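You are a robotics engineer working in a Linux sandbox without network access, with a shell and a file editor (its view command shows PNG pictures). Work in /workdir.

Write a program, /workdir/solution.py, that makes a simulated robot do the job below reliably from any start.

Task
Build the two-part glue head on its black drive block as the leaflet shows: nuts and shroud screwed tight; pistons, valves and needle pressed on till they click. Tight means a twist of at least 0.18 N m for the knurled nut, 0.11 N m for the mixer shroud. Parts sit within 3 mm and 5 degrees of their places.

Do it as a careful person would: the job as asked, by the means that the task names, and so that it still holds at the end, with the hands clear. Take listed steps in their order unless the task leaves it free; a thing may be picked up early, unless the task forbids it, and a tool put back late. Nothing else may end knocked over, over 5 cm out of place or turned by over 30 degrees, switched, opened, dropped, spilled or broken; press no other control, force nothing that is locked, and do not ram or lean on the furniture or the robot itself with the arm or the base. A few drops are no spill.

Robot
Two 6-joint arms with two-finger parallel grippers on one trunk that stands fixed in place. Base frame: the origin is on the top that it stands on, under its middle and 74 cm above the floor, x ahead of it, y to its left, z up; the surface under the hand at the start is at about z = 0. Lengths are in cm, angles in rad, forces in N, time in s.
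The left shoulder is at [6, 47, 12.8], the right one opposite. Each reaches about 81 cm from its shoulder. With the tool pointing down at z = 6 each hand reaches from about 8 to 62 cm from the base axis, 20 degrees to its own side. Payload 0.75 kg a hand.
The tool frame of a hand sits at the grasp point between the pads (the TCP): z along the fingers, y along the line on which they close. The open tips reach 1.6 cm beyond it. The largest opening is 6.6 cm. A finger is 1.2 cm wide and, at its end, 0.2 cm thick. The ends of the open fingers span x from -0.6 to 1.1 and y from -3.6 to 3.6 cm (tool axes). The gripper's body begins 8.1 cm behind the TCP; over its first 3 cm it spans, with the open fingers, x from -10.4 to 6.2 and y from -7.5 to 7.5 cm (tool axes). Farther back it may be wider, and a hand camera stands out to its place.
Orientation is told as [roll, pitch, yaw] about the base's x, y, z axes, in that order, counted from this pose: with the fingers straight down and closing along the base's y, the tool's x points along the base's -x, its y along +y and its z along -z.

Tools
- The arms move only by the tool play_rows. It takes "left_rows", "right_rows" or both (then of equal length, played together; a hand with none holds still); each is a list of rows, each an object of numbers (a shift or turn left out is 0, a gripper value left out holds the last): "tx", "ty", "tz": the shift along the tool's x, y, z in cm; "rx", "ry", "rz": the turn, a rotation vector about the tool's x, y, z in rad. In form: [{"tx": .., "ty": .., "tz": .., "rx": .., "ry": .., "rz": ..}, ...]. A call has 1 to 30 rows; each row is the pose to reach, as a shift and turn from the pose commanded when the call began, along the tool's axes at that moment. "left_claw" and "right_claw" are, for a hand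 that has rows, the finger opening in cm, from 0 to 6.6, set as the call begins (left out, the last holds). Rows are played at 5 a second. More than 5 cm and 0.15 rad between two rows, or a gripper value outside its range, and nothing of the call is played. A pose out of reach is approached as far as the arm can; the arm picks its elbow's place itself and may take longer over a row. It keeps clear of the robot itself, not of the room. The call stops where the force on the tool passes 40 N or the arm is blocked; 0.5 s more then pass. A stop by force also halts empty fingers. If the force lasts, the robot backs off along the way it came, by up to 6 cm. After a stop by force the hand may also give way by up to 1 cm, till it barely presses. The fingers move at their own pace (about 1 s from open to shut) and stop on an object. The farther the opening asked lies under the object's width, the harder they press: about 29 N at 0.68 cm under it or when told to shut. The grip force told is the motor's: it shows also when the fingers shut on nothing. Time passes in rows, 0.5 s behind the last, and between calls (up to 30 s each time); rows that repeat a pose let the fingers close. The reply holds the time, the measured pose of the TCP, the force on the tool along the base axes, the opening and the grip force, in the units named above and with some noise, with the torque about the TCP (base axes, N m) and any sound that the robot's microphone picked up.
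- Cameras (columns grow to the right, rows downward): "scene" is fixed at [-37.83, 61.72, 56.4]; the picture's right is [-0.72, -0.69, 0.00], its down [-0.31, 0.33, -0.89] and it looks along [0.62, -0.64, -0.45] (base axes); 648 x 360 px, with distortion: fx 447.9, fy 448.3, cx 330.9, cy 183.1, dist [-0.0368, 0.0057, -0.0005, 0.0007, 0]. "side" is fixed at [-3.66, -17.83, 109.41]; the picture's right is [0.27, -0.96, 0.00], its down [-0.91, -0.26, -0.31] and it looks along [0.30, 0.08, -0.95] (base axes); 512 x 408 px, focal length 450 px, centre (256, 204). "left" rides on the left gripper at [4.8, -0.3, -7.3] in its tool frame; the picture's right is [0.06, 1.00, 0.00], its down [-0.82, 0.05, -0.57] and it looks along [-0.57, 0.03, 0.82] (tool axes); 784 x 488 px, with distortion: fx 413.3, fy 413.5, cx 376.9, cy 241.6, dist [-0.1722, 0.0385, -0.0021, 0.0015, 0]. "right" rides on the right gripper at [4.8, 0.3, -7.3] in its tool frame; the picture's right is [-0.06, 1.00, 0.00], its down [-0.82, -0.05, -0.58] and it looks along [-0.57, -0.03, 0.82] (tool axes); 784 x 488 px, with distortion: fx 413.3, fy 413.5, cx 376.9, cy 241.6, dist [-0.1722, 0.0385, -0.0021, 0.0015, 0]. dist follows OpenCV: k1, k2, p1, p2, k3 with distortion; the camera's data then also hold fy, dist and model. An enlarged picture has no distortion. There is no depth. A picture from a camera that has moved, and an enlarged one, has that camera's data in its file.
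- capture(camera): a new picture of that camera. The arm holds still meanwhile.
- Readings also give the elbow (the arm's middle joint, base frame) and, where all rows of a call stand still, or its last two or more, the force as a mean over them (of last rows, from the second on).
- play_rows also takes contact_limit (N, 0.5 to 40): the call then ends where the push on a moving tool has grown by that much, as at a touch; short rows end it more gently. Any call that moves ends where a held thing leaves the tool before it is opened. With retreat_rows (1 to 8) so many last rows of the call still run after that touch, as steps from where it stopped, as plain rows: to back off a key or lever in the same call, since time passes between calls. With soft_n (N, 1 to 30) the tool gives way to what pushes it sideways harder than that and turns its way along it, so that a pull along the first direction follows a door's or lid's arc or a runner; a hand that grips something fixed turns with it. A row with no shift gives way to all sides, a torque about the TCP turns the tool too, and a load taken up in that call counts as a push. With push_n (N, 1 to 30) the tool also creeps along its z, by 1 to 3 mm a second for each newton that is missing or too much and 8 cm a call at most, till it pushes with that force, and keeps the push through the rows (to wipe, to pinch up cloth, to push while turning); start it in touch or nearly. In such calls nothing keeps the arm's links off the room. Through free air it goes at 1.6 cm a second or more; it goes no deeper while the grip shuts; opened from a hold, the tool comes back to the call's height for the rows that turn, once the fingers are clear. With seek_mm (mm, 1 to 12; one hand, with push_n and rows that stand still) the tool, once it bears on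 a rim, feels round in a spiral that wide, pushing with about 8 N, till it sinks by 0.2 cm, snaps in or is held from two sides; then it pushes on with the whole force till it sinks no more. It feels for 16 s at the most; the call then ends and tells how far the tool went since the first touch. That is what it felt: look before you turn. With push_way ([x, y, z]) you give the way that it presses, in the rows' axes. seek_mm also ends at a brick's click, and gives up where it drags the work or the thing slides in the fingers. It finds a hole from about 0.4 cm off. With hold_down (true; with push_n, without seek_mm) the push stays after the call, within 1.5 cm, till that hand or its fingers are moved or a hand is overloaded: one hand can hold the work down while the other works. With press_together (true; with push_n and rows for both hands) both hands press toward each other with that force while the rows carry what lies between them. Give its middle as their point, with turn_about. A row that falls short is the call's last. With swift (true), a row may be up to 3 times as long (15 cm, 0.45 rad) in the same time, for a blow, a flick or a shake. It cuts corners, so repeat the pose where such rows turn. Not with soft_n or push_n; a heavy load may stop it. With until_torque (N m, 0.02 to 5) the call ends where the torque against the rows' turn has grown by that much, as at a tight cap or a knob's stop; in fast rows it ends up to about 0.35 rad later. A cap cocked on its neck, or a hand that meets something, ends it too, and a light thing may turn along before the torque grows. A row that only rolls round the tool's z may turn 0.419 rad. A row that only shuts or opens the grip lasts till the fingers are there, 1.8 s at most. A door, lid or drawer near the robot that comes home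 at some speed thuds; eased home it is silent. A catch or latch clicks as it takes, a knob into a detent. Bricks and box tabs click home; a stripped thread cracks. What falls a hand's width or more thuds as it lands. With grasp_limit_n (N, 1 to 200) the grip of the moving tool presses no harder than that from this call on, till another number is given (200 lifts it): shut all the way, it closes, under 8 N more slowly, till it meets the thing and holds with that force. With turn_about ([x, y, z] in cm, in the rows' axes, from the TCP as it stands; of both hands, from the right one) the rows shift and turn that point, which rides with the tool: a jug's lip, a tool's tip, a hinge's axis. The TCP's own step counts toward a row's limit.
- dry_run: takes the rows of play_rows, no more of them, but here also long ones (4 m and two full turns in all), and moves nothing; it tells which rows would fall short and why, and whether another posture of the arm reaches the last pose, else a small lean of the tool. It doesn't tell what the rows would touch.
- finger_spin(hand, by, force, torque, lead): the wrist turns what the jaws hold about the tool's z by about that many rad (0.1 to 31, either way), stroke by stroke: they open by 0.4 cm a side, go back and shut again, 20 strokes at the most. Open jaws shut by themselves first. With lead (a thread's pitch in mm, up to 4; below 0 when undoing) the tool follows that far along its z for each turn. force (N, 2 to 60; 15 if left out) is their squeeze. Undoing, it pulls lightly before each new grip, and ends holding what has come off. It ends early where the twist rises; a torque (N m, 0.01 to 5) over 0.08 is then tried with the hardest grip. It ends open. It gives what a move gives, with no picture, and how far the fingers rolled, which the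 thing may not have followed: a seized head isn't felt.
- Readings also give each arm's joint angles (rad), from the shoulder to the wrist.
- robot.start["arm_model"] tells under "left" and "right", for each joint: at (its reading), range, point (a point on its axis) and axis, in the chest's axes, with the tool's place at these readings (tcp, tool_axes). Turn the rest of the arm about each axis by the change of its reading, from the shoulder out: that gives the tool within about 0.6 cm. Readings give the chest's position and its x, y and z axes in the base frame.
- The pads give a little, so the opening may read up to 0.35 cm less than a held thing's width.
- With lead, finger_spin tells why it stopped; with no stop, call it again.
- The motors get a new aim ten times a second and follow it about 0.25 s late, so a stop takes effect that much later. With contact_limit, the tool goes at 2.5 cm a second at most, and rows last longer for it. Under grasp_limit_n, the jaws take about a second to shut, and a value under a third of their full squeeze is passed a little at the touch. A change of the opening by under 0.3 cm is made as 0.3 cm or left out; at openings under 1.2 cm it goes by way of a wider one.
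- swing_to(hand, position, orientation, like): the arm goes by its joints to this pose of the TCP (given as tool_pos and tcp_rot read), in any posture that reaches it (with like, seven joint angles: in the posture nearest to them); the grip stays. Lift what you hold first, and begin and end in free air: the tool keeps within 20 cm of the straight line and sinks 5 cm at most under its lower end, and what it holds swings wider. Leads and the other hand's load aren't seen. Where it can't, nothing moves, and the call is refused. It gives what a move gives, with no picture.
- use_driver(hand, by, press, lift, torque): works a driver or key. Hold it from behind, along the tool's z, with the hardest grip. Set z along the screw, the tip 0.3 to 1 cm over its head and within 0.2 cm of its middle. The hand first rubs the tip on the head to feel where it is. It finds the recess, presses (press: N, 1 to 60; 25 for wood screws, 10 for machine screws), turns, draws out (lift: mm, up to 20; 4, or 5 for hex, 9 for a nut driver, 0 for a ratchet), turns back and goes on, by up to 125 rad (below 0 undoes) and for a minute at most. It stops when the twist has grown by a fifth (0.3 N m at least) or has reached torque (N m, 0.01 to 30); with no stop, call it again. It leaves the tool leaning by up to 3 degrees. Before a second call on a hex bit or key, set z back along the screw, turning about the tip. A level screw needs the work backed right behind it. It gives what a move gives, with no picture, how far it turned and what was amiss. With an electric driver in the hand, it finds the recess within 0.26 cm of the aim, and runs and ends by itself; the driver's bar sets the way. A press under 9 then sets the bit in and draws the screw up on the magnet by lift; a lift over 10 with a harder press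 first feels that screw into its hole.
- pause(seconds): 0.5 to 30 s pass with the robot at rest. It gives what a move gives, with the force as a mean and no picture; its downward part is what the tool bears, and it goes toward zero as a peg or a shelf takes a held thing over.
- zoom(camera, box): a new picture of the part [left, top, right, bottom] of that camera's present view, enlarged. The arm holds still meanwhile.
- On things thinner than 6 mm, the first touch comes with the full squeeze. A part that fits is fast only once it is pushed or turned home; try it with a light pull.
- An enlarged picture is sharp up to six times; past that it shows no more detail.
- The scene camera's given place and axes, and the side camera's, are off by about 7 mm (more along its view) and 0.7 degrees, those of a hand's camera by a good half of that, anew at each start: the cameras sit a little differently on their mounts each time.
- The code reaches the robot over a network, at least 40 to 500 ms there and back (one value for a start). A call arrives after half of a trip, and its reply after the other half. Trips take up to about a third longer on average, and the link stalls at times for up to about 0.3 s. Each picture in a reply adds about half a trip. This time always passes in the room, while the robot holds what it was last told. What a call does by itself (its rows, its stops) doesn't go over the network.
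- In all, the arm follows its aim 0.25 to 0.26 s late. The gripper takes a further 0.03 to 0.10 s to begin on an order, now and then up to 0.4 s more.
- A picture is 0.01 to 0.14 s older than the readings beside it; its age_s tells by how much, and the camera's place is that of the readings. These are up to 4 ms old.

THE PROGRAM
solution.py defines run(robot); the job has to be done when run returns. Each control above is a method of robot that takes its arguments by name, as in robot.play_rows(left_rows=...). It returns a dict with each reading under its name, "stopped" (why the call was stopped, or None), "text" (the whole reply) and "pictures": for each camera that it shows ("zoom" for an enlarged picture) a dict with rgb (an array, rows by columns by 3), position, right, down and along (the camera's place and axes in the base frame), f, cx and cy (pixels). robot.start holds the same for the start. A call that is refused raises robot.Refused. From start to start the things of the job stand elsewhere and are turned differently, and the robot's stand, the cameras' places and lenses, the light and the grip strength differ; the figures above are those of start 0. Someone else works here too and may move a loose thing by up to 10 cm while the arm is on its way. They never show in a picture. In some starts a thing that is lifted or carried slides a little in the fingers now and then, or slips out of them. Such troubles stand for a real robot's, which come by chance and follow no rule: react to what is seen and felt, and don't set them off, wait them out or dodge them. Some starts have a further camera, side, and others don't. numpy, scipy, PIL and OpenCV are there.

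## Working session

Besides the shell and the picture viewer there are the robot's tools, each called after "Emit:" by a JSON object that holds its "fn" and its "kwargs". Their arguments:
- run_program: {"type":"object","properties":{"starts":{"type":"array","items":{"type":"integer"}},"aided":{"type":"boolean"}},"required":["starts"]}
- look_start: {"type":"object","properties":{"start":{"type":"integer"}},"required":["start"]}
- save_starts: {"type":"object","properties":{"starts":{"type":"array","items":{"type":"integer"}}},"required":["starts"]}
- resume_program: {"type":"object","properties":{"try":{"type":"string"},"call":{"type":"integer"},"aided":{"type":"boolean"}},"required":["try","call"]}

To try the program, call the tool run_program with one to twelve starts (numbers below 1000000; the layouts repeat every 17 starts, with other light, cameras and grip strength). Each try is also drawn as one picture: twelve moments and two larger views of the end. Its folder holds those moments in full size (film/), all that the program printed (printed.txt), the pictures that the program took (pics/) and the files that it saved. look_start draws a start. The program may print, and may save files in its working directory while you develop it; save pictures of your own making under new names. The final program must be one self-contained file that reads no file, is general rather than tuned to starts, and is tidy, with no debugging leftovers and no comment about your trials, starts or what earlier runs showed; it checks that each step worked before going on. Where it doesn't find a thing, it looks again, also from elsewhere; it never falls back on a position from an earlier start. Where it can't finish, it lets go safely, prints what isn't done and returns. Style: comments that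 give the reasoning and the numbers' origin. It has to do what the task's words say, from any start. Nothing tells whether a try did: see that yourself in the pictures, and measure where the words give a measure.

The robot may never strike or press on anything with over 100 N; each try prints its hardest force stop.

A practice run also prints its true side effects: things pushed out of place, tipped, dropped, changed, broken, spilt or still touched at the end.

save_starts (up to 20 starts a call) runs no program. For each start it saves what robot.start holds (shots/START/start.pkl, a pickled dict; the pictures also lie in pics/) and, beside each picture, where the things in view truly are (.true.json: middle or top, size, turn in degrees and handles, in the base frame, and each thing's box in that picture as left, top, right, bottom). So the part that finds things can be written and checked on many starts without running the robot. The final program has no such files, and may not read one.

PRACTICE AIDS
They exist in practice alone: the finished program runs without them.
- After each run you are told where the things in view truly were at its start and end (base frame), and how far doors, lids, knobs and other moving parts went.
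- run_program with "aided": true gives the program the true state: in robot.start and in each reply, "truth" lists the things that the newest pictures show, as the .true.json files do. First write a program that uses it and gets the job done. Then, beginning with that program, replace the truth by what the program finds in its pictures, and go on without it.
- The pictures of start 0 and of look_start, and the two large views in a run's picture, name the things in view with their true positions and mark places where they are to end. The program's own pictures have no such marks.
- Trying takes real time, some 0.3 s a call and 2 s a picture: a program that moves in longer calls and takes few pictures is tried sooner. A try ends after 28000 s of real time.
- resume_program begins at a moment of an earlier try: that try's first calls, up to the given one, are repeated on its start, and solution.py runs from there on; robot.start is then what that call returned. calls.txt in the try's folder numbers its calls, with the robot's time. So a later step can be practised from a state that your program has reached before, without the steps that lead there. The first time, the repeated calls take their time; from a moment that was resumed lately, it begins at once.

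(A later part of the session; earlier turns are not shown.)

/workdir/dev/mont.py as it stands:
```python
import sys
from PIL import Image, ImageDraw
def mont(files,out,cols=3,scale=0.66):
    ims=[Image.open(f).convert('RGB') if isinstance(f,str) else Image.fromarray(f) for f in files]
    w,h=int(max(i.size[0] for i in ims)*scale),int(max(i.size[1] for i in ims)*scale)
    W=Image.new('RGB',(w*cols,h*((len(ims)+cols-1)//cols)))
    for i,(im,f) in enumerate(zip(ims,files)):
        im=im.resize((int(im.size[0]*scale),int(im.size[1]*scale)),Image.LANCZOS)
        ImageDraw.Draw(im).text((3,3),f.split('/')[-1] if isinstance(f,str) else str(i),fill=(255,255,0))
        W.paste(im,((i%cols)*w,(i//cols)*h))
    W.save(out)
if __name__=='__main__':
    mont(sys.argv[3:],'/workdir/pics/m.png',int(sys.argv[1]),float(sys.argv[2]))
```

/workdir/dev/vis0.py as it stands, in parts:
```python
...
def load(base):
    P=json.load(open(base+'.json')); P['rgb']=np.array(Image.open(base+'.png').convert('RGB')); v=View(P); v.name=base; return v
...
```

```bash
cd /workdir; cat src/30_things.py src/40_grasps.py
```

```text
# ---------------------------------------------------------------- the things
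# Sizes were measured from close pictures.  Each part has its origin under its middle and its z axis
# pointing up as it is built in.  The block and the manifold have their long side along y.

class Kind:
    """A shape, made of lathed bodies (x, y, [(radius, z), ...]) and boxes (half x, half y, z0, z1)."""

    def __init__(self, name, lathes=(), boxes=(), hold=None, width=None):
        self.name, self.boxes = name, boxes
        self.lathes = [(np.array([x, y, 0.]), np.array(profile, float)) for x, y, profile in lathes]
        self.hold, self.width = hold, width   # height at which the fingers take it, and its width there
        # For collisions everything is a prism: centre, half sizes, radius of its upright edges.
        self.prisms = [([0, 0, (z0 + z1) / 2], [hx, hy, (z1 - z0) / 2], 0) for hx, hy, z0, z1 in boxes]
        for centre, profile in self.lathes:
            for (r0, z0), (r1, z1) in zip(profile, profile[1:]):
                if z1 - z0 > .25:
                    r = max(r0, r1)
                    self.prisms.append((centre + Z * (z0 + z1) / 2, [r, r, (z1 - z0) / 2], r))
        self.height = max(centre[2] + half[2] for centre, half, _ in self.prisms)
        self.round = not boxes

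    def balls(self):
        """Balls (x, y, z, radius) that roughly fill it, for while it is carried."""
        balls = []
        for centre, half, _ in self.prisms:
            r = min(half[:2])
            for y in np.linspace(r - half[1], half[1] - r, 1 + int(2 * (half[1] - r) / 1.5)):
                for z in np.linspace(-1, 1, 3) * max(half[2] - .7 * r, 0):
                    balls.append([centre[0], centre[1] + y, centre[2] + z, min(r, half[2] + .3 * r)])
        return np.unique(balls, axis=0)


def turned(name, profile, **more):
    return Kind(name, [(0, 0, profile)], **more)


def barrel(name, r):
    return turned(name, [(r - .06, 0), (r, .06), (r, 4.94), (r - .06, 5)], hold=3.5, width=2 * r)


def piston(name, r):
    return turned(name, [(r, 0), (r, 1.62), (r - .18, 1.8)], hold=1., width=2 * r)


TIE_ROD = [(.6, 3.4), (.6, 8.4), (.4, 8.4), (.4, 9.9), (.3, 9.9), (.3, 11.5), (.2, 11.6)]
BLOCK = Kind('drive block',
             [(0, 6.4, TIE_ROD), (0, -6.4, TIE_ROD),
              (0, 2.1, [(.75, 3.4), (.75, 4.6), (.35, 4.6), (.35, 5.48), (.23, 5.6)]),
              (0, -2.1, [(.65, 3.4), (.65, 4.6), (.25, 4.6), (.25, 5.48), (.13, 5.6)])],
             [(4.25, 9.47, 0, .8), (2.5, 7.6, .8, 3.4)])
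LARGE_PISTON, SMALL_PISTON = piston('large piston', 1.36), piston('small piston', .96)
RESIN_BARREL, HARDENER_BARREL = barrel('resin barrel', 1.8), barrel('hardener barrel', 1.4)
MANIFOLD = Kind('manifold', [(0, 0, [(1.28, 2.5), (1.28, 4.23), (.89, 4.23), (.89, 5.06), (.4, 5.06), (.4, 5.85), (.25, 6)])],
                [(2, 7.6, .5, 2.5)], hold=1.5, width=4.)
NUT = turned('knurled nut', [(.74, 0), (.74, .88), (1.25, .88), (1.25, 2.06)], hold=1.5, width=2.5)
VALVE = turned('check valve', [(.6, 0), (.68, .08), (.68, 1.85), (.75, 1.85), (.75, 2.8), (.7, 2.86)], hold=2.3, width=1.5)
MIXER = turned('mixer tube', [(.86, 0), (.86, 1.02), (.52, 1.64), (.52, 5.8), (.27, 5.8), (.27, 6.7)], hold=3.6, width=1.04)
SHROUD = turned('mixer shroud', [(1.34, 0), (1.34, 2.4), (1.06, 2.4), (1.06, 5.6)], hold=3.9, width=2.12)
NEEDLE = turned('dosing needle', [(.6, 0), (.6, 1.29), (.2, 1.74), (.04, 1.74), (.04, 2.7)], hold=.75, width=1.2)
PEG_BOARD = Kind('peg board', boxes=[(2.8, 8.5, 0, .75)])
# The robot keeps 1 cm off its own post by itself; the column leans backwards.
POST = turned('post', [(5.9, 0), (5.9, 5.6), (3.6, 5.6), (3.6, 14)])


class Thing:
    def __init__(self, kind, where, margin=.25):
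        self.kind, self.pose = kind, where
        self.margin = margin   # how far off its pose may be

    @property
    def middle(self):
        return carry(self.pose, Z * self.kind.height / 2)


# ---------------------------------------------------------------- keeping clear

def finger_balls():
    """One shut finger as balls.  Rows: z, its two edges in x, its inner and outer face in y."""
    sections = np.array([[1.5, -.35, .85, 0, .2], [.6, -.6, 1.1, .08, .42], [-.5, -.9, 1.3, .2, .8],
                         [-2, -1.5, 1.7, .35, 1.4], [-4, -2.3, 2.3, .55, 2.2], [-7, -2.8, 2.8, .7, 2.7]])[::-1]
    balls = []
    for z in (1.5, 1., .5, 0, -.6, -1.3, -2.2, -3.3, -4.6, -6.2):
        x0, x1, inner, outer = (np.interp(z, sections[:, 0], column) for column in sections.T[1:])
        r = (outer - inner) / 2
        balls += [[x, inner + r, z, r] for x in np.linspace(x0 + r, x1 - r, 3)]
    return np.array(balls)


FINGER = finger_balls()
# The rail of the fingers, the camera on +x, the housing on -x and the wrist, each with 0.4 cm to spare.
HAND_BODY = np.array([[x, y, -9.3, 2.2] for x in (-1, .6) for y in np.linspace(-6.1, 6.1, 6)]
                     + [[4.9, 0, -8.3, 1.7], [3.2, 0, -10.5, 2], [-8.4, 0, -12, 3.7], [-4.4, 0, -12.5, 3.7],
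                        [0, 0, -13, 4], [0, 0, -17, 4], [0, 0, -20.5, 4]])


class Room:
    """What the arms have to keep clear of: the table and a list of things."""

    def __init__(self, things):
        self.solids = [(inverse(thing.pose @ pose(centre)), np.array(half) - [r, r, 0], r, thing.margin,
                        carry(thing.pose, centre), np.linalg.norm(half))
                       for thing in things for centre, half, r in thing.kind.prisms]

    def distance(self, points, beyond=5.):
        """Distance of points from the nearest thing, exact up to `beyond`."""
        flat = points.reshape(-1, 3).astype(np.float32)
        nearest = np.full(len(flat), beyond, np.float32)
        for to_local, half, r, margin, centre, size in self.solids:
            reach = size + margin + beyond
            near = np.flatnonzero(np.abs(flat[:, 2] - centre[2]) < reach)
            near = near[np.abs(flat[near, 1] - centre[1]) < reach]
            out = np.abs(carry(to_local, flat[near])) - half
            side = np.hypot(np.maximum(out[:, 0], 0), np.maximum(out[:, 1], 0)) - r
            side += np.minimum(out[:, :2].max(1), 0)
            away = np.hypot(np.maximum(side, 0), np.maximum(out[:, 2], 0)) + np.minimum(np.maximum(side, out[:, 2]), 0)
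            nearest[near] = np.minimum(nearest[near], away - margin)
        return nearest.reshape(points.shape[:-1])

    def clearance(self, arm, postures, opening, load=None):
        """For each posture, the least room round hand, forearm and the balls of a load; 3 at most."""
        balls = np.r_[FINGER + [0, opening / 2, 0, 0], (FINGER + [0, opening / 2, 0, 0]) * [1, -1, 1, 1], HAND_BODY]
        if load is not None:
            balls = np.r_[balls, load]
        elbow, wrist, T = arm.chain.links(np.atleast_2d(postures) + arm.offsets)
        forearm = wrist[:, None] + np.linspace(.15, .9, 5)[:, None] * (elbow - wrist)[:, None]
        points, radii = np.concatenate([carry(T, balls[:, :3]), forearm], 1), np.r_[balls[:, 3], [4] * 5]
        return np.minimum((np.minimum(self.distance(points, 7.), points[..., 2]) - radii).min(1), 3)

    def route(self, arm, goal, opening, load=None):
        """A joint path from where the arm stands to the goal, by way of a lazily checked road map."""
        ends = np.array([arm.q, goal])
        at_ends, tight = arm.tool(ends), self.clearance(arm, ends, opening, load)
        random = np.random.default_rng(0)

        def passable(a, b):
            q = np.linspace(a, b, 3 + int(np.abs(b - a) @ JOINT_LEVERS / 1.2))
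            # The arm cuts corners by up to 2 cm at speed; only near the ends may there be less room.
            from_ends = np.linalg.norm(arm.tool(q)[:, None, :3, 3] - at_ends[:, :3, 3], axis=2)
            return (self.clearance(arm, q, opening, load) > np.minimum(tight - .25 + .2 * from_ends, 2.2).min(1)).all()

        if passable(*ends):
            return [goal]
        above = arm.solve(np.array([shifted(T, Z * up) for T in at_ends for up in (2, 5, 9, 14)]))
        nodes = np.r_[ends, above[joint_room(above) > 0]]
        blocked, checked = {(0, 1)}, set()
        for spread in (0, .15, .3, .5):
            if spread:
                near = nodes[random.integers(min(len(nodes), 10), size=(2, 70))]
                more = near[0] + random.random((70, 1)) ** 2 * (near[1] - near[0]) + random.normal(0, spread, (70, 6))
                more = np.clip(more - [0, spread, 0, 0, 0, 0], JOINT_LOW, JOINT_HIGH)
                nodes = np.r_[nodes, more[self.clearance(arm, more, opening, load) > 2.4][:25]]
            length = np.linalg.norm((nodes[:, None] - nodes) * JOINT_LEVERS, axis=2) + 4
            for _ in range(150):
                for i, j in blocked:
                    length[i, j] = length[j, i] = 0
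                before = dijkstra(length, indices=1, return_predecessors=True)[1]
                path = [0]
                while before[path[-1]] >= 0:
                    path.append(before[path[-1]])
                if path[-1] != 1:
                    break
                for leg in zip(path, path[1:]):
                    if leg not in checked and not passable(*nodes[list(leg)]):
                        blocked.add(leg)
                        break
                    checked.add(leg)
                else:
                    return list(nodes[path[1:]])
        raise Trouble('no free way for the arm')


JOINT_LEVERS = np.array([45., 45, 40, 18, 20, 9])   # cm that the hand sweeps per rad of each joint
# ---------------------------------------------------------------- choosing grasps

def grasp_in_part(kind, lean, pinch):
    """The tool's pose in the part's frame.  It closes along the part's y axis (the manifold's x).

    `lean` is the angle between the hand and the part's axis, positive with the camera towards the
    part's top; `pinch` is the point between the pads that comes to lie on the axis.
    """
    R = about(1, lean) @ TOOL_DOWN
    if not kind.round:
        R = about(2, np.pi / 2) @ R
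    return pose(Z * kind.hold - R @ pinch, R)


def rolls_of(kind, where):
    """The poses of a part that look the same, as far as a grasp can make use of them."""
    if not kind.round:
        return where @ pose(rotation=about(2, np.array([0, np.pi])))
    if abs(where[2, 2]) > .7:
        return where @ pose(rotation=about(2, np.radians(np.arange(0, 360, 10.))))
    top = np.arctan2(where[2, 1], where[2, 0])   # lying: the fingers have to close nearly level
    return where @ pose(rotation=about(2, top + np.array([0, np.pi])))


def reach_costs(arm, room, tools, opening, rise, load=None):
    """What speaks against coming straight down to each tool pose from `rise` above; inf if it can't be done."""
    heights = np.linspace(0, rise, 2 + int(rise / 2.5))
    q = arm.solve(np.array([shifted(tools, Z * up) for up in heights]))
    joints = joint_room(q).min(0)
    costs = np.full(len(tools), np.inf)
    good = np.flatnonzero((joints > 0) & (np.nan_to_num(np.abs(np.diff(q, axis=0))).max((0, 2)) < .5))
    if len(good):
        q = q[:, good]
        clear = room.clearance(arm, q.reshape(-1, 6), opening, load).reshape(len(heights), -1).min(0)
        # Near the stretched arm and the straight wrist, small steps of the tool are large ones of the joints.
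        awkward = (np.maximum(1 - joints[good] / .08, 0) + np.maximum(1 - q[0, :, 2], 0) * 2
                   + np.maximum(.6 - q[0, :, 4], 0) * 2 + np.abs(q[0, :, 3]) * .15 + np.abs(q[0, :, 5]) * .05)
        costs[good] = np.where(clear > .05, awkward + .4 / (np.maximum(clear, 0) + .25), np.inf)
    return costs
```

```bash
cd /workdir; cat exp/common.py; cat dev/mock.py; cat dev/build.py; sed -n 1,60p dev/dl.py
```

```text
import sys,time; sys.path.insert(0,'/workdir/dev')
from dl import Log
np.set_printoptions(precision=2,suppress=True,linewidth=200)
OFF={'left':[.0265,-.0087,.0104,-.0388,-.0507,-.0236],'right':[.0039,.0025,.0067,-.0021,-.0178,.0143]}
KP=np.array([43,265,227,78,37,10.4])
B=np.array([24.5,7,0])
def down(p,yaw,lean=0): return pose(p,about(2,yaw)@about(1,lean)@TOOL_DOWN)
def extra(r):
    return ' | '.join(l for l in r['text'].split('\n') if 'joints allow' not in l and not any(l.startswith(k) for k in ('left_','right_','chest','clock','truth')))[:300]
def truth(L,name,near=None):
    t=[o for o in L.capture(camera='side')['truth'] if o['name']==name]
    if near is not None: t.sort(key=lambda o:np.linalg.norm(np.array(o['centre'])-near))
    return (np.array(t[0]['centre']),t[0]['tilt'],t[0]['yaw']) if t else None
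def high(a,T,z):
    T=shifted(T,Z*max(0,z-T[2,3])); d=unit((T[:3,3]-a.chain.shoulder)*[1,1,0])
    for b in np.arange(0,.9,.05):
        q=a.solve(pose(T[:3,3],turn(np.cross(d,Z)*b)@T[:3,:3]))
        if joint_room(q)>0: return q
    raise Trouble(str(q))
def over(a,T,z=21,claw=None):
    T0=a.tool()
    if T0[2,3]<z-.5: a.follow([high(a,T0,k) for k in np.arange(T0[2,3]+3,z+2.9,3)],3.5)
    a.follow([high(a,T,z)]+[high(a,T,k) for k in np.arange(z-3,T[2,3]+5,-3)],claw=claw)
def show(a,t,goal=None):
    T=a.tool(); print(t,'p',T[:3,3] if goal is None else T[:3,3]-goal[:3,3],'F',a.force,'tq',a.torque,'op',a.opening,'g',a.reply[a.side+'_grip_force'],'t',a.reply['clock'],extra(a.reply))
def pick(a,T,w,z=21):
    over(a,T,z,claw=min(6.6,w+2.5)); a.slide(T@pose([0,0,-4]),3); a.robot.capture(camera=a.side); a.creep(T,.1,way=T[:3,2]); a.grip(0,5); show(a,'gripped',T)
def seen(a,name,near):
    if type(a.robot.r).__name__=="Mock": return dict(centre=near,tilt=0,yaw=0)
    t=[o for o in a.robot.capture(camera=a.side)['truth'] if o['name']==name]; t.sort(key=lambda o:np.linalg.norm(np.array(o['centre'])-near))
    return t[0]
def aimfix(a,name,G,C,h):
    """hover h above G, shift G so that the part's true centre comes to C"""
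    over(a,shifted(G,Z*h)); a.slide(shifted(G,Z*h),3); o=seen(a,name,C+Z*h); T=a.tool()
    inhand=carry(inverse(T),np.array(o['centre'])); G2=shifted(G,C-carry(G,inhand)); print('  fix',name,G2[:3,3]-G[:3,3],'tilt',o['tilt'],'yaw',o['yaw']); return G2
def put(a,name,G,C,depth,forces,off=0*X,w=5,h=2):
    G=aimfix(a,name,G,C,depth+h); n=len(a.robot.log); a.creep(shifted(G,Z*(depth+.1)+off),.04); show(a,'entry(%d)'%(len(a.robot.log)-n),G)
    a.follow(a.line(shifted(G,off),.38),.4,free=False); show(a,'down',G)
    for F in forces:
        a.press(F); show(a,F,G)
        if 'heard' in a.reply['text']: break
    return G
def leave(a,name,C,w,up=5):
    a.relax(); a.grip(w,3); a.slide(a.tool()@pose([0,0,-up]),2); o=seen(a,name,C); print('  end',name,np.array(o['centre'])-C,o['tilt'],o['yaw'])
def arms(robot):
    L=Log(robot); A={h:Arm(L,h) for h in OFF}
    for h in OFF: A[h].offsets=np.array(OFF[h])
    return L,A['left'],A['right']
def park(a):
    over(a,down([30,-45*a.chain.mirror,30],0))
"""kinematic stand-in for the robot, to catch plain errors offline"""
import sys,pickle,runpy,numpy as np
sys.path.insert(0,'/workdir/dev')
from dl import *
class Mock:
    class Refused(Exception): pass
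    def __init__(s,n):
        s.start=pickle.load(open(f'/workdir/shots/{n}/start.pkl','rb')); s.q={h:q6(s.start[h+'_joint angles']) for h in SH}; s.op={h:6.6 for h in SH}; s.t=0; s.n=0; s.trace=[]
    def rep(s):
        s.n+=1; r=dict(clock=s.t,stopped=None,text='',pictures={},truth=[])
        for h in SH:
            p,R,_,_=fk(h,s.q[h]); r.update({h+'_tool_pos':p,h+'_tcp_rot':R2rpy(R),h+'_joint angles':np.insert(s.q[h],2,0),h+'_opening':s.op[h],h+'_grip_force':0,h+'_contact_force':[0,0,0],h+'_torque':[0,0,0]})
        return r
    def play_rows(s,**k):
        for h in SH:
            if h+'_rows' not in k: continue
            rows=k[h+'_rows']; assert 1<=len(rows)<=30; p0,R0_,_,_=fk(h,s.q[h]); pp,Rp=p0,R0_
            for r in rows:
                v=np.array([r.get(x,0) for x in ('tx','ty','tz','rx','ry','rz')]); p=p0+R0_@v[:3]; R=R0_@rv(v[3:])
                assert np.linalg.norm(p-pp)<=5 and np.linalg.norm(lg(Rp.T@R))<=(.15 if abs(lg(Rp.T@R)[:2]).max()>1e-6 else .419),(p-pp,lg(Rp.T@R)); pp,Rp=p,R
                c=ik(h,p,R); assert c,(h,p); s.q[h]=min(c,key=lambda q:abs(q-s.q[h]).sum()); assert -1.14<s.q[h][0]<1.345,s.q[h]; s.trace.append((h,s.q[h]))
            s.op[h]=k.get(h+'_claw',s.op[h]); s.t+=len(rows)*.2+.9
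        return s.rep()
    def swing_to(s,hand,like,**k): s.q[hand]=q6(like); return s.rep()
    def __getattr__(s,n): return lambda **k:s.rep()
if __name__=='__main__':
    import os; os.chdir('/tmp'); m=Mock(int(sys.argv[1])); runpy.run_path('/workdir/solution.py')['run'](m); print('calls',m.n,'t',m.t)
import sys,glob
s='\n\n'.join(open(f).read().rstrip('\n')+'\n' for f in sorted(glob.glob('/workdir/src/*.py')))
for f in sys.argv[1:]: s+='\n\n'+open(f).read()
open('/workdir/solution.py','w').write(s); compile(s,'solution.py','exec'); print(len(s.splitlines()),'lines')
"""development helpers (not part of the final program)"""
import numpy as np, pickle, time
from scipy.spatial.transform import Rotation as Rot
R0=np.diag([-1.,1,-1])
def rpy2R(r): return Rot.from_euler('xyz',r).as_matrix()@R0
def R2rpy(R): return Rot.from_matrix(R@R0).as_euler('xyz')
def rv(v): return Rot.from_rotvec(v).as_matrix()
def lg(R): return Rot.from_matrix(R).as_rotvec()
class Log:
    def __init__(s,robot):
        s.r=robot; s.log=[('start',{},s.strip(robot.start))]; s.last=dict(robot.start); s.Refused=robot.Refused; s.start=robot.start
    def strip(s,r):
        r=dict(r)
        r['pictures']={k:{a:b for a,b in v.items() if a!='rgb'} for k,v in r.get('pictures',{}).items()}
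        return r
    def __getattr__(s,n):
        def f(**k):
            t=time.time()
            r=getattr(s.r,n)(**k)
            d=s.strip(r); d['wall']=time.time()-t
            s.log.append((n,k,d))
            s.last.update({a:b for a,b in r.items() if a not in('pictures',)})
            return r
        return f
    def save(s): pickle.dump(s.log,open('log.pkl','wb'))
    def pose(s,h): return np.array(s.last[h+'_tool_pos']), rpy2R(s.last[h+'_tcp_rot'])
def lookat(target,yaw,tilt,dist,roll=0):
    """tool pose whose camera axis passes through target"""
    R=rv([0,0,yaw])@rv([0,tilt,0])@rv([roll,0,0])@R0
    cam=np.array([4.8,0,-7.3]); al=np.array([-0.57,0,0.82])
    return np.array(target)-R@(cam+al*dist), R
def go(L,h,p,R,n=None,claw=None,**kw):
    p0,Rm=L.pose(h)
    d=Rm.T@(np.array(p)-p0); w=lg(Rm.T@R)
    if n is None: n=int(max(1,np.ceil(np.linalg.norm(d)/3),np.ceil(np.linalg.norm(w)/0.12)))
    rows=[dict(zip(('tx','ty','tz','rx','ry','rz'),map(float,np.r_[d,w]*(i+1)/n))) for i in range(n)]
    a={h+'_rows':rows}
    if claw is not None: a[h+'_claw']=claw
    return L.play_rows(**a,**kw)
SH={'left':np.array([6,47,12.8]),'right':np.array([6,-47,12.8])}
SG={'left':-1,'right':1}
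L1=np.hypot(6,30); A1=np.arctan2(6,30); L2=30.; L3=19.98
LO=np.array([-3.054,-1.815,0.035,-3.054,-1.832,-3.054]); HI=np.array([3.054,1.221,3.106,3.054,2.199,3.054])
def Rx(a): c,s=np.cos(a),np.sin(a); return np.array([[1,0,0],[0,c,-s],[0,s,c]])
def Ry(a): c,s=np.cos(a),np.sin(a); return np.array([[c,0,s],[0,1,0],[-s,0,c]])
def Rz(a): c,s=np.cos(a),np.sin(a); return np.array([[c,-s,0],[s,c,0],[0,0,1]])
def q6(q7): q=np.array(q7); return q[[0,1,3,4,5,6]]
def fk(h,q):
    g=SG[h]
    R=Rz(g*q[0])@Ry(q[1]); e=SH[h]+R@[6,0,30]
    R=R@Ry(q[2]); w=e+R@[0,0,L2]
    R=R@Rz(g*q[3])@Ry(q[4])@Rz(g*q[5])
    return w+R@[0,0,L3],R,e,w
def ik(h,p,R):
    g=SG[h]; w=np.array(p)-R[:,2]*L3-SH[h]
    a=np.arctan2(w[1],w[0]); r=np.hypot(w[0],w[1]); d=np.hypot(r,w[2])
    if d>L1+L2-0.05: return []
    up=np.arctan2(r,w[2])-np.arccos((L1**2+d*d-L2**2)/(2*L1*d))
    el=np.pi-np.arccos((L1**2+L2**2-d*d)/(2*L1*L2))
    q1=up-A1; q2=el+A1
```

View /workdir/start0/pics/000_scene.png

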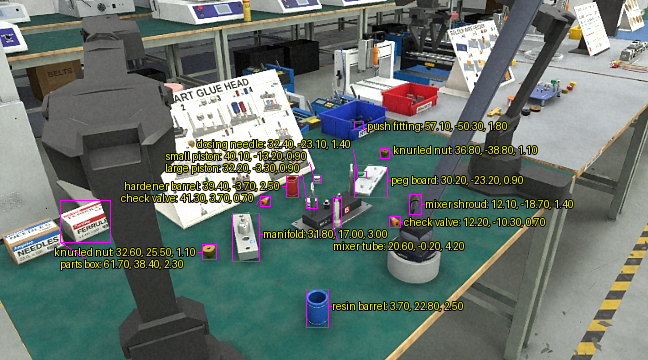

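```bash
cd /workdir; python3 - <<'E'
import json,glob
for n in range(17):
    T={}
    for f in sorted(glob.glob(f'shots/{n}/pics/*.true.json')):
        d=json.load(open(f))
        d=d if isinstance(d,list) else d.get('things',d)
        for o in d: T[(o['name'],tuple(round(x) for x in o['centre']))]=o
    if n==1:
        for k,o in T.items(): print({a:b for a,b in o.items() if a!='box'})
    print(n,len(T),[ (k[0][:8],k[1][:2]) for k in T if k[0] not in('large piston','small piston','resin barrel','hardener barrel','manifold','knurled nut','check valve','mixer tube','mixer shroud','dosing needle')])
E
```

```text
0 16 [('parts bo', (62, 38)), ('peg boar', (30, -23)), ('push fit', (57, -45)), ('push fit', (57, -50))]
{'name': 'resin barrel', 'centre': [24.3, 27.1, 2.5], 'size': [3.6, 3.6, 5.0], 'yaw': 97.0, 'tilt': 0, 'foot_top_z': [0.0, 5.0]}
{'name': 'hardener barrel', 'centre': [27.6, -9.9, 2.5], 'size': [2.8, 2.8, 5.0], 'yaw': -47.0, 'tilt': 0, 'foot_top_z': [0.0, 5.0]}
{'name': 'manifold', 'centre': [36.1, 24.6, 3.0], 'size': [15.2, 4.0, 6.0], 'yaw': -119.0, 'tilt': 0, 'foot_top_z': [0.0, 6.0]}
{'name': 'mixer tube', 'centre': [16.4, 0.7, 3.4], 'size': [1.7, 1.7, 6.7], 'yaw': 49.0, 'tilt': 0, 'foot_top_z': [0.0, 6.7]}
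{'name': 'large piston', 'centre': [37.3, 3.2, 0.9], 'size': [2.7, 2.7, 1.8], 'yaw': 49.0, 'tilt': 0, 'foot_top_z': [0.0, 1.8]}
{'name': 'small piston', 'centre': [21.5, -24.3, 0.9], 'size': [1.9, 1.9, 1.8], 'yaw': -148.0, 'tilt': 0, 'foot_top_z': [0.0, 1.8]}
{'name': 'knurled nut', 'centre': [13.5, 18.4, 1.1], 'size': [2.6, 2.6, 2.1], 'yaw': 78.0, 'tilt': 0, 'foot_top_z': [0.0, 2.1]}
{'name': 'check valve', 'centre': [37.5, -28.0, 0.7], 'size': [1.5, 1.5, 2.9], 'yaw': -54.0, 'tilt': 88, 'foot_top_z': [-0.1, 1.6]}
{'name': 'knurled nut', 'centre': [13.3, -29.0, 1.1], 'size': [2.6, 2.6, 2.1], 'yaw': -14.0, 'tilt': 0, 'foot_top_z': [0.0, 2.1]}
{'name': 'check valve', 'centre': [9.0, 2.0, 0.7], 'size': [1.5, 1.5, 2.9], 'yaw': 77.0, 'tilt': 88, 'foot_top_z': [-0.1, 1.6]}
{'name': 'mixer shroud', 'centre': [21.8, -13.3, 1.4], 'size': [2.8, 2.8, 5.6], 'yaw': 55.0, 'tilt': 95, 'foot_top_z': [-0.9, 3.6]}
{'name': 'dosing needle', 'centre': [39.3, 9.0, 0.6], 'size': [1.2, 1.2, 2.7], 'yaw': -179.0, 'tilt': 90, 'foot_top_z': [0.0, 1.2]}
{'name': 'push fitting', 'centre': [57.1, -45.4, 1.8], 'size': [3.2, 1.6, 2.7], 'yaw': -92.0, 'tilt': 0, 'foot_top_z': [0.4, 3.1]}
{'name': 'push fitting', 'centre': [57.1, -40.3, 1.8], 'size': [3.2, 1.6, 2.7], 'yaw': -89.0, 'tilt': 0, 'foot_top_z': [0.4, 3.1]}
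{'name': 'leaflet', 'centre': [54.3, 7.5, 13.3], 'size': [42.0, 19.3, 26.5], 'yaw': -94.0, 'tilt': 0, 'foot_top_z': [0.0, 26.5]}
{'name': 'push fitting', 'centre': [57.1, -35.3, 1.8], 'size': [3.2, 1.6, 2.7], 'yaw': -94.0, 'tilt': 0, 'foot_top_z': [0.4, 3.1]}
1 16 [('push fit', (57, -45)), ('push fit', (57, -40)), ('leaflet', (54, 8)), ('push fit', (57, -35))]
2 16 [('push fit', (52, -45)), ('push fit', (52, -50)), ('leaflet', (49, 10)), ('push fit', (52, -40))]
3 15 [('peg boar', (35, -24)), ('leaflet', (56, 7)), ('parts bo', (62, 38))]
4 14 [('peg boar', (35, -24)), ('leaflet', (54, -3))]
5 16 [('push fit', (57, -45)), ('push fit', (57, -40)), ('push fit', (57, -35)), ('spare fi', (59, -40))]
6 16 [('leaflet', (53, -5)), ('peg boar', (30, -30)), ('parts bo', (57, 33)), ('parts bo', (57, 45))]
7 14 [('leaflet', (50, 1)), ('peg boar', (30, -20))]
8 14 [('peg boar', (35, -24)), ('leaflet', (57, 4))]
9 16 [('peg boar', (30, -20)), ('leaflet', (50, -6)), ('push fit', (52, -40)), ('push fit', (56, -40))]
10 14 [('peg boar', (35, -14)), ('leaflet', (55, 17))]
11 16 [('peg boar', (35, -14)), ('parts bo', (57, 50)), ('parts bo', (57, 38)), ('leaflet', (50, -9))]
12 16 [('peg boar', (30, -20)), ('leaflet', (50, 14)), ('push fit', (52, -40)), ('push fit', (56, -40))]
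13 14 [('peg boar', (35, -24)), ('leaflet', (56, -9))]
14 15 [('leaflet', (45, 3)), ('peg boar', (25, -30)), ('parts bo', (52, 33))]
15 14 [('leaflet', (53, 8)), ('peg boar', (35, -24))]
16 15 [('peg boar', (33, -23)), ('leaflet', (55, -1)), ('push fit', (57, -45))]
```

```bash
cd /workdir; cat dev/vis0.py; cat dev/blockfit.py | head -80
```

```text
"""first parametric edge fitter, used to measure shapes"""
import numpy as np, cv2, json
from PIL import Image
from dl import rv, lg
class View:
    def __init__(s,pic):
        s.rgb=np.asarray(pic['rgb']); s.img=cv2.GaussianBlur(s.rgb.astype(np.float32),(0,0),0.7)
        s.f=np.array([pic['f'],pic.get('fy',pic['f'])]); s.c=np.array([pic['cx'],pic['cy']])
        s.d=pic.get('dist'); R=np.array([pic['right'],pic['down'],pic['along']],float).T
        u,_,v=np.linalg.svd(R); s.R=u@v; s.t=np.array(pic['position'],float); s.H,s.W=s.rgb.shape[:2]
        s.mask=np.ones((s.H,s.W),bool)
    def px(s,X):
        z=np.maximum(X[:,2],0.5); x=X[:,0]/z; y=X[:,1]/z
        if s.d is not None:
            k1,k2,p1,p2,_=s.d; r=x*x+y*y; g=1+k1*r+k2*r*r
            x,y=x*g+2*p1*x*y+p2*(r+2*x*x), y*g+p1*(r+2*y*y)+2*p2*x*y
        return np.c_[x,y]*s.f+s.c
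def load(base):
    P=json.load(open(base+'.json')); P['rgb']=np.array(Image.open(base+'.png').convert('RGB')); v=View(P); v.name=base; return v
def lathe_edges(prof,c,xy=(0,0),n=None,crease=()):
    """prof: (r,z) bottom to top. returns P,T,ok"""
    prof=np.array(prof,float); o=np.array([xy[0],xy[1],0.]); c=c-o
    rho=np.hypot(c[0],c[1]); ph=np.arctan2(c[1],c[0]); Ps=[];Ts=[];oks=[]
    pr=np.vstack([[0,prof[0,1]],prof,[0,prof[-1,1]]]); d=np.diff(pr,axis=0); nr=np.c_[d[:,1],-d[:,0]]
    a=np.linspace(0,2*np.pi,32,endpoint=False); e=np.c_[np.cos(a),np.sin(a),0*a]
    for i,(r,z) in enumerate(prof):
        P=e*r+[0,0,z]; v=c-P; vr=(v*e).sum(1)
        f0=vr*nr[i,0]+v[:,2]*nr[i,1]>0; f1=vr*nr[i+1,0]+v[:,2]*nr[i+1,1]>0
        convex=d[i,0]*d[i+1,1]-d[i,1]*d[i+1,0]>1e-9
        ok=((f0!=f1)&convex)|((f0&f1)&(i in crease))
        Ps.append(P);Ts.append(np.c_[-e[:,1],e[:,0],0*a]);oks.append(ok)
    for (r0,z0),(r1,z1) in zip(prof[:-1],prof[1:]):
        m=10; u=(np.arange(m)+.5)/m; dz=z1-z0
        k=(r0+(r1-r0)*(c[2]-z0)/(dz if abs(dz)>1e-3 else 1e-3))/rho
        for sg in(1,-1):
            b=ph+sg*np.arccos(np.clip(k,-1,1)); E=np.array([np.cos(b),np.sin(b),0])
            A=E*r0+[0,0,z0];B=E*r1+[0,0,z1]
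            Ps.append(A+u[:,None]*(B-A));Ts.append(np.tile(B-A+[0,0,1e-9],(m,1)));oks.append(np.full(m,abs(k)<1 and dz>0.25)&((np.arange(m)%2==0)|(dz>1.2)))
    return np.vstack(Ps)+o,np.vstack(Ts),np.concatenate(oks)
def lathe_hides(prof,c,P,xy=(0,0),eps=0.03):
    prof=np.array(prof,float); o=np.array([xy[0],xy[1],0.]); c=c-o; D=P-o-c; out=np.zeros(len(P),bool)
    dd=D[:,0]**2+D[:,1]**2+1e-9; tc=-(c[0]*D[:,0]+c[1]*D[:,1])/dd; dz=np.where(abs(D[:,2])<1e-6,1e-6,D[:,2])
    for (r0,z0),(r1,z1) in zip(prof[:-1],prof[1:]):
        if z1-z0<0.05: continue
        ta=(z0+.01-c[2])/dz; tb=(z1-.01-c[2])/dz; lo=np.maximum(np.minimum(ta,tb),0); hi=np.minimum(np.maximum(ta,tb),1)
        for t in(lo,hi,np.clip(tc,lo,hi)):
            X=c+t[:,None]*D
            out|=(lo<hi)&(np.hypot(X[:,0],X[:,1])<r0+(r1-r0)*(X[:,2]-z0)/(z1-z0)-eps)
    return out
def box_edges(hx,hy,z0,z1,ch,c,bottom=False):
    Ps=[];Ts=[];oks=[]
    for ax,sg in((0,1),(0,-1),(1,1),(1,-1)):
        h,w=(hx,hy) if ax==0 else (hy,hx); m=40 if ax==0 else 16; u=np.linspace(-1,1,m)*(w-0.5)
        n=np.zeros(3);n[ax]=sg;t=np.zeros(3);t[1-ax]=1;Z=np.array([0,0,1.])
        top=n*(h-ch)+Z*z1; low=n*h+Z*(z1-ch); ft=c[2]>z1; fc=(c-top)@(n+Z)>0; fs=(c-low)@n>0
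        for A,ok in((top,ft and not fc),(low,fc),(n*h+Z*z0,fs and bottom)):
            Ps.append(A+u[:,None]*t);Ts.append(np.tile(t,(m,1)));oks.append(np.full(m,ok))
    return np.vstack(Ps),np.vstack(Ts),np.concatenate(oks)
def box_hides(hx,hy,z0,z1,c,P,eps=0.12):
    lo=np.array([-hx+eps,-hy+eps,z0]);hi=np.array([hx-eps,hy-eps,z1-eps]);D=P-c;D=np.where(abs(D)<1e-9,1e-9,D)
    a=(lo-c)/D;b=(hi-c)/D
    return np.maximum(np.minimum(a,b).max(1),0)<np.minimum(np.maximum(a,b).min(1),1)
def square_edges(C,U,V,c):
    C,U,V=map(lambda x:np.array(x,float),(C,U,V)); u=np.linspace(-.7,.7,5)[:,None]; n=np.cross(U,V); n/=np.linalg.norm(n)
    P=np.vstack([C+U+u*V,C-U+u*V,C+V+u*U,C-V+u*U]); T=np.vstack([np.tile(V,(10,1)),np.tile(U,(10,1))])
    return P,T,np.full(20,(c-C)@n>0.25*np.linalg.norm(c-C))
def ring_edges(C,r,c,n=16):
    a=np.linspace(0,2*np.pi,n,endpoint=False)
    return np.c_[np.cos(a),np.sin(a),0*a]*r+C,np.c_[-np.sin(a),np.cos(a),0*a],np.full(n,c[2]>C[2])
def cat(E): return [np.concatenate([e[i] for e in E]) for i in range(3)]
def search(v,p,n,K):
    s=np.arange(-K-1,K+2,dtype=np.float32); t=np.c_[-n[:,1],n[:,0]]; prof=0
    for o in(-1.5,0,1.5):
        m=(p+o*t)[:,None,:]+s[None,:,None]*n[:,None,:]
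        prof=prof+cv2.remap(v.img,m.astype(np.float32),None,cv2.INTER_LINEAR,borderMode=cv2.BORDER_REPLICATE)/3
    g=np.linalg.norm(prof[:,2:]-prof[:,:-2],axis=2); mean=prof.mean((1,2))[:,None]
    a,b,c=g[:,:-2],g[:,1:-1],g[:,2:]; pk=(b>a)&(b>=c)
    off=s[2:-2]+np.clip(.5*(a-c)/np.minimum(a-2*b+c,-1e-6),-.5,.5)
    w=b/(mean+40); w=pk*w*w/(w*w+.15**2)
    return off,w
def measure(v,R,t,P,T,ok,K):
    X=P@R.T+t; p=v.px(X); T=T/np.linalg.norm(T,axis=1)[:,None]; d=v.px(X+0.01*T@R.T)-p
    n=np.c_[d[:,1],-d[:,0]]/(np.linalg.norm(d,axis=1)[:,None]+1e-12)
    ok=ok&(X[:,2]>2)&(p[:,0]>3)&(p[:,0]<v.W-4)&(p[:,1]>3)&(p[:,1]<v.H-4)&(np.hypot(X[:,0],X[:,1])<1.6*X[:,2])
    i=np.flatnonzero(ok); i=i[v.mask[p[i,1].astype(int),p[i,0].astype(int)]]
    if len(i)==0: return i,p[i],n[i],np.zeros((0,1)),np.zeros((0,1))
    off,w=search(v,p[i],n[i],K)
    return i,p[i],n[i],off,w
def soft(off,w,sig):
    k=w*np.exp(-.5*(off/sig)**2); S=k.sum(1)
    return (k*off).sum(1)/(S+1e-9), S/(S+0.1)
def draw(v,p,q=None,k=1,im=None):
    if im is None: im=cv2.resize(v.rgb,None,fx=k,fy=k,interpolation=cv2.INTER_CUBIC)
    for j,x in enumerate(p):
        cv2.circle(im,tuple(np.round((x*k+(k-1)/2)*8).astype(int)),8,(255,0,255) if q is not None and q[j]<.4 else (255,255,0),-1,cv2.LINE_AA,3)
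    return im
import sys,glob,pickle; sys.path.insert(0,'/workdir/dev')
from vis0 import *
from dl import *
from mont import mont
np.set_printoptions(precision=2,suppress=True,linewidth=160)
D0=dict(px=4.2,py=9.5,pz=.8,pc=.1,kx=2.5,ky=7.6,kz=3.2,kc=.15,ty=6.4,tr=.6,hz=8.3,t2=.4,t2z=10.2,t3=.3,tz=11.65,ay=2.1,by=2.1,ar=.7,br=.6,qz=4.5,a2=.4,b2=.3,rz=5.45,sx=3.4,sy=8.7,sr=.45,sz=1.,ly=2.1,lz=2.0,lh=.7)
def block(d,c):
    Ls=[]
    for g in(1,-1): Ls.append(([(d['tr'],d['kz']),(d['tr'],d['hz']),(d['t2'],d['hz']),(d['t2'],d['t2z']),(d['t3'],d['t2z']),(d['t3'],d['tz']-.1),(d['t3']-.1,d['tz'])],(0,g*d['ty']),(0,1)))
    for y,r,r2 in((d['ay'],d['ar'],d['a2']),(-d['by'],d['br'],d['b2'])): Ls.append(([(r,d['kz']),(r,d['qz']),(r2,d['qz']),(r2,d['rz']-.12),(r2-.12,d['rz'])],(0,y),(1,)))
    E=[lathe_edges(p,c,xy,crease=cr) for p,xy,cr in Ls]
    E+=[box_edges(d['px'],d['py'],0,d['pz'],d['pc'],c),box_edges(d['kx'],d['ky'],d['pz'],d['kz'],d['kc'],c,True)]
    for g in(1,-1):
        E.append(square_edges([-d['kx'],g*d['ly'],d['lz']],[0,0,d['lh']],[0,d['lh'],0],c))
        for k in(1,-1): E.append(ring_edges(np.array([k*d['sx'],g*d['sy'],d['sz']]),d['sr']*.5,c,8))
    P,T,ok=cat(E)
    return P,T,ok,Ls
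def blockvis(d,c):
    P,T,ok,Ls=block(d,c)
    for p,xy,_ in Ls: ok&=~lathe_hides(p,c,P,xy)
    ok&=~box_hides(d['kx'],d['ky'],0,d['kz'],c,P)
    return P,T,ok
def fingermask(v):
    m=np.ones((v.H,v.W),np.uint8)
    if v.d is not None and v.W==784:
        cv2.fillPoly(m,[np.array([[0,235],[235,150],[250,205],[150,488],[0,488]]),np.array([[784,265],[505,150],[490,205],[600,488],[784,488]])],0)
    v.mask=m>0
def fitpose(v,R,t,model,sigs):
    for sig in sigs:
        P,T,ok=model(-R.T@t); i,p,n,off,w=measure(v,R,t,P,T,ok,int(3*sig+3)); X=P[i]@R.T+t; c0=X.mean(0); r=np.zeros(len(i)); x=np.zeros(6)
        J=np.stack([((v.px(X+1e-3*(np.eye(3)[k] if k<3 else np.cross(np.eye(3)[k-3],X-c0)))-p)*n).sum(1)*1e3 for k in range(6)],1)
        for it in range(4):
            e,q=soft(off-(J@x)[:,None],w,sig)
            x+=np.linalg.solve(J.T@(J*q[:,None])+np.diag([1,1,1,100,100,100])*sig**2*.3,J.T@(q*e))
        R=rv(x[3:])@R; t=rv(x[3:])@(t-c0)+c0+x[:3]
    return R,t,q.mean(),p,q
if __name__=='__main__':
    fs=[f[:-4] for f in sorted(glob.glob('runs/005_start1/pics/*.png')) if '/000' not in f]
    B=np.array([25,8,0.]); out=[];ims=[]
    for f in fs:
        v=load(f); fingermask(v); R=v.R.T; t=R@(B-v.t); best=None
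        g=cv2.GaussianBlur(v.img,(0,0),2.5); gm=np.sqrt((cv2.Sobel(g,-1,1,0)**2+cv2.Sobel(g,-1,0,1)**2).sum(2)); gm=gm/(gm+60)
        P,T,ok=blockvis(D0,-R.T@t); P=P[ok]; c=[]
        for dx in np.arange(-3.5,3.6,.25):
            for dy in np.arange(-3.5,3.6,.25):
                for a in (-.08,-.04,0,.04,.08):
                    p=v.px((P@Rz(a).T+[dx,dy,0])@R.T+t).astype(int); k=(p[:,0]>=0)&(p[:,0]<v.W)&(p[:,1]>=0)&(p[:,1]<v.H); p=p[k]
                    c.append((((gm[p[:,1],p[:,0]]-.25)*v.mask[p[:,1],p[:,0]]).sum(),dx,dy,a))
        c.sort(reverse=True)
        for _,dx,dy,a in c[:60:5]:
            r=fitpose(v,R@Rz(a),t+R@[dx,dy,0],lambda c:blockvis(D0,c),(6,5,4,3,2,1.5,1,1))
            if best is None or r[4].sum()>best[4].sum(): best=r
        R2,t2,q,p,qq=best; Rw=R2.T; tw=B-R2.T@t2
        print(f[-9:],round(q,2),len(p),tw-v.t,np.degrees(lg(Rw@v.R.T)))
        out.append((f,R2,t2,q)); ims.append(draw(v,p,qq))
    pickle.dump(out,open('dev/poses005.pkl','wb')); mont(ims[:12:2]+ims[11::3],'pics/m.png',3,.66)
```

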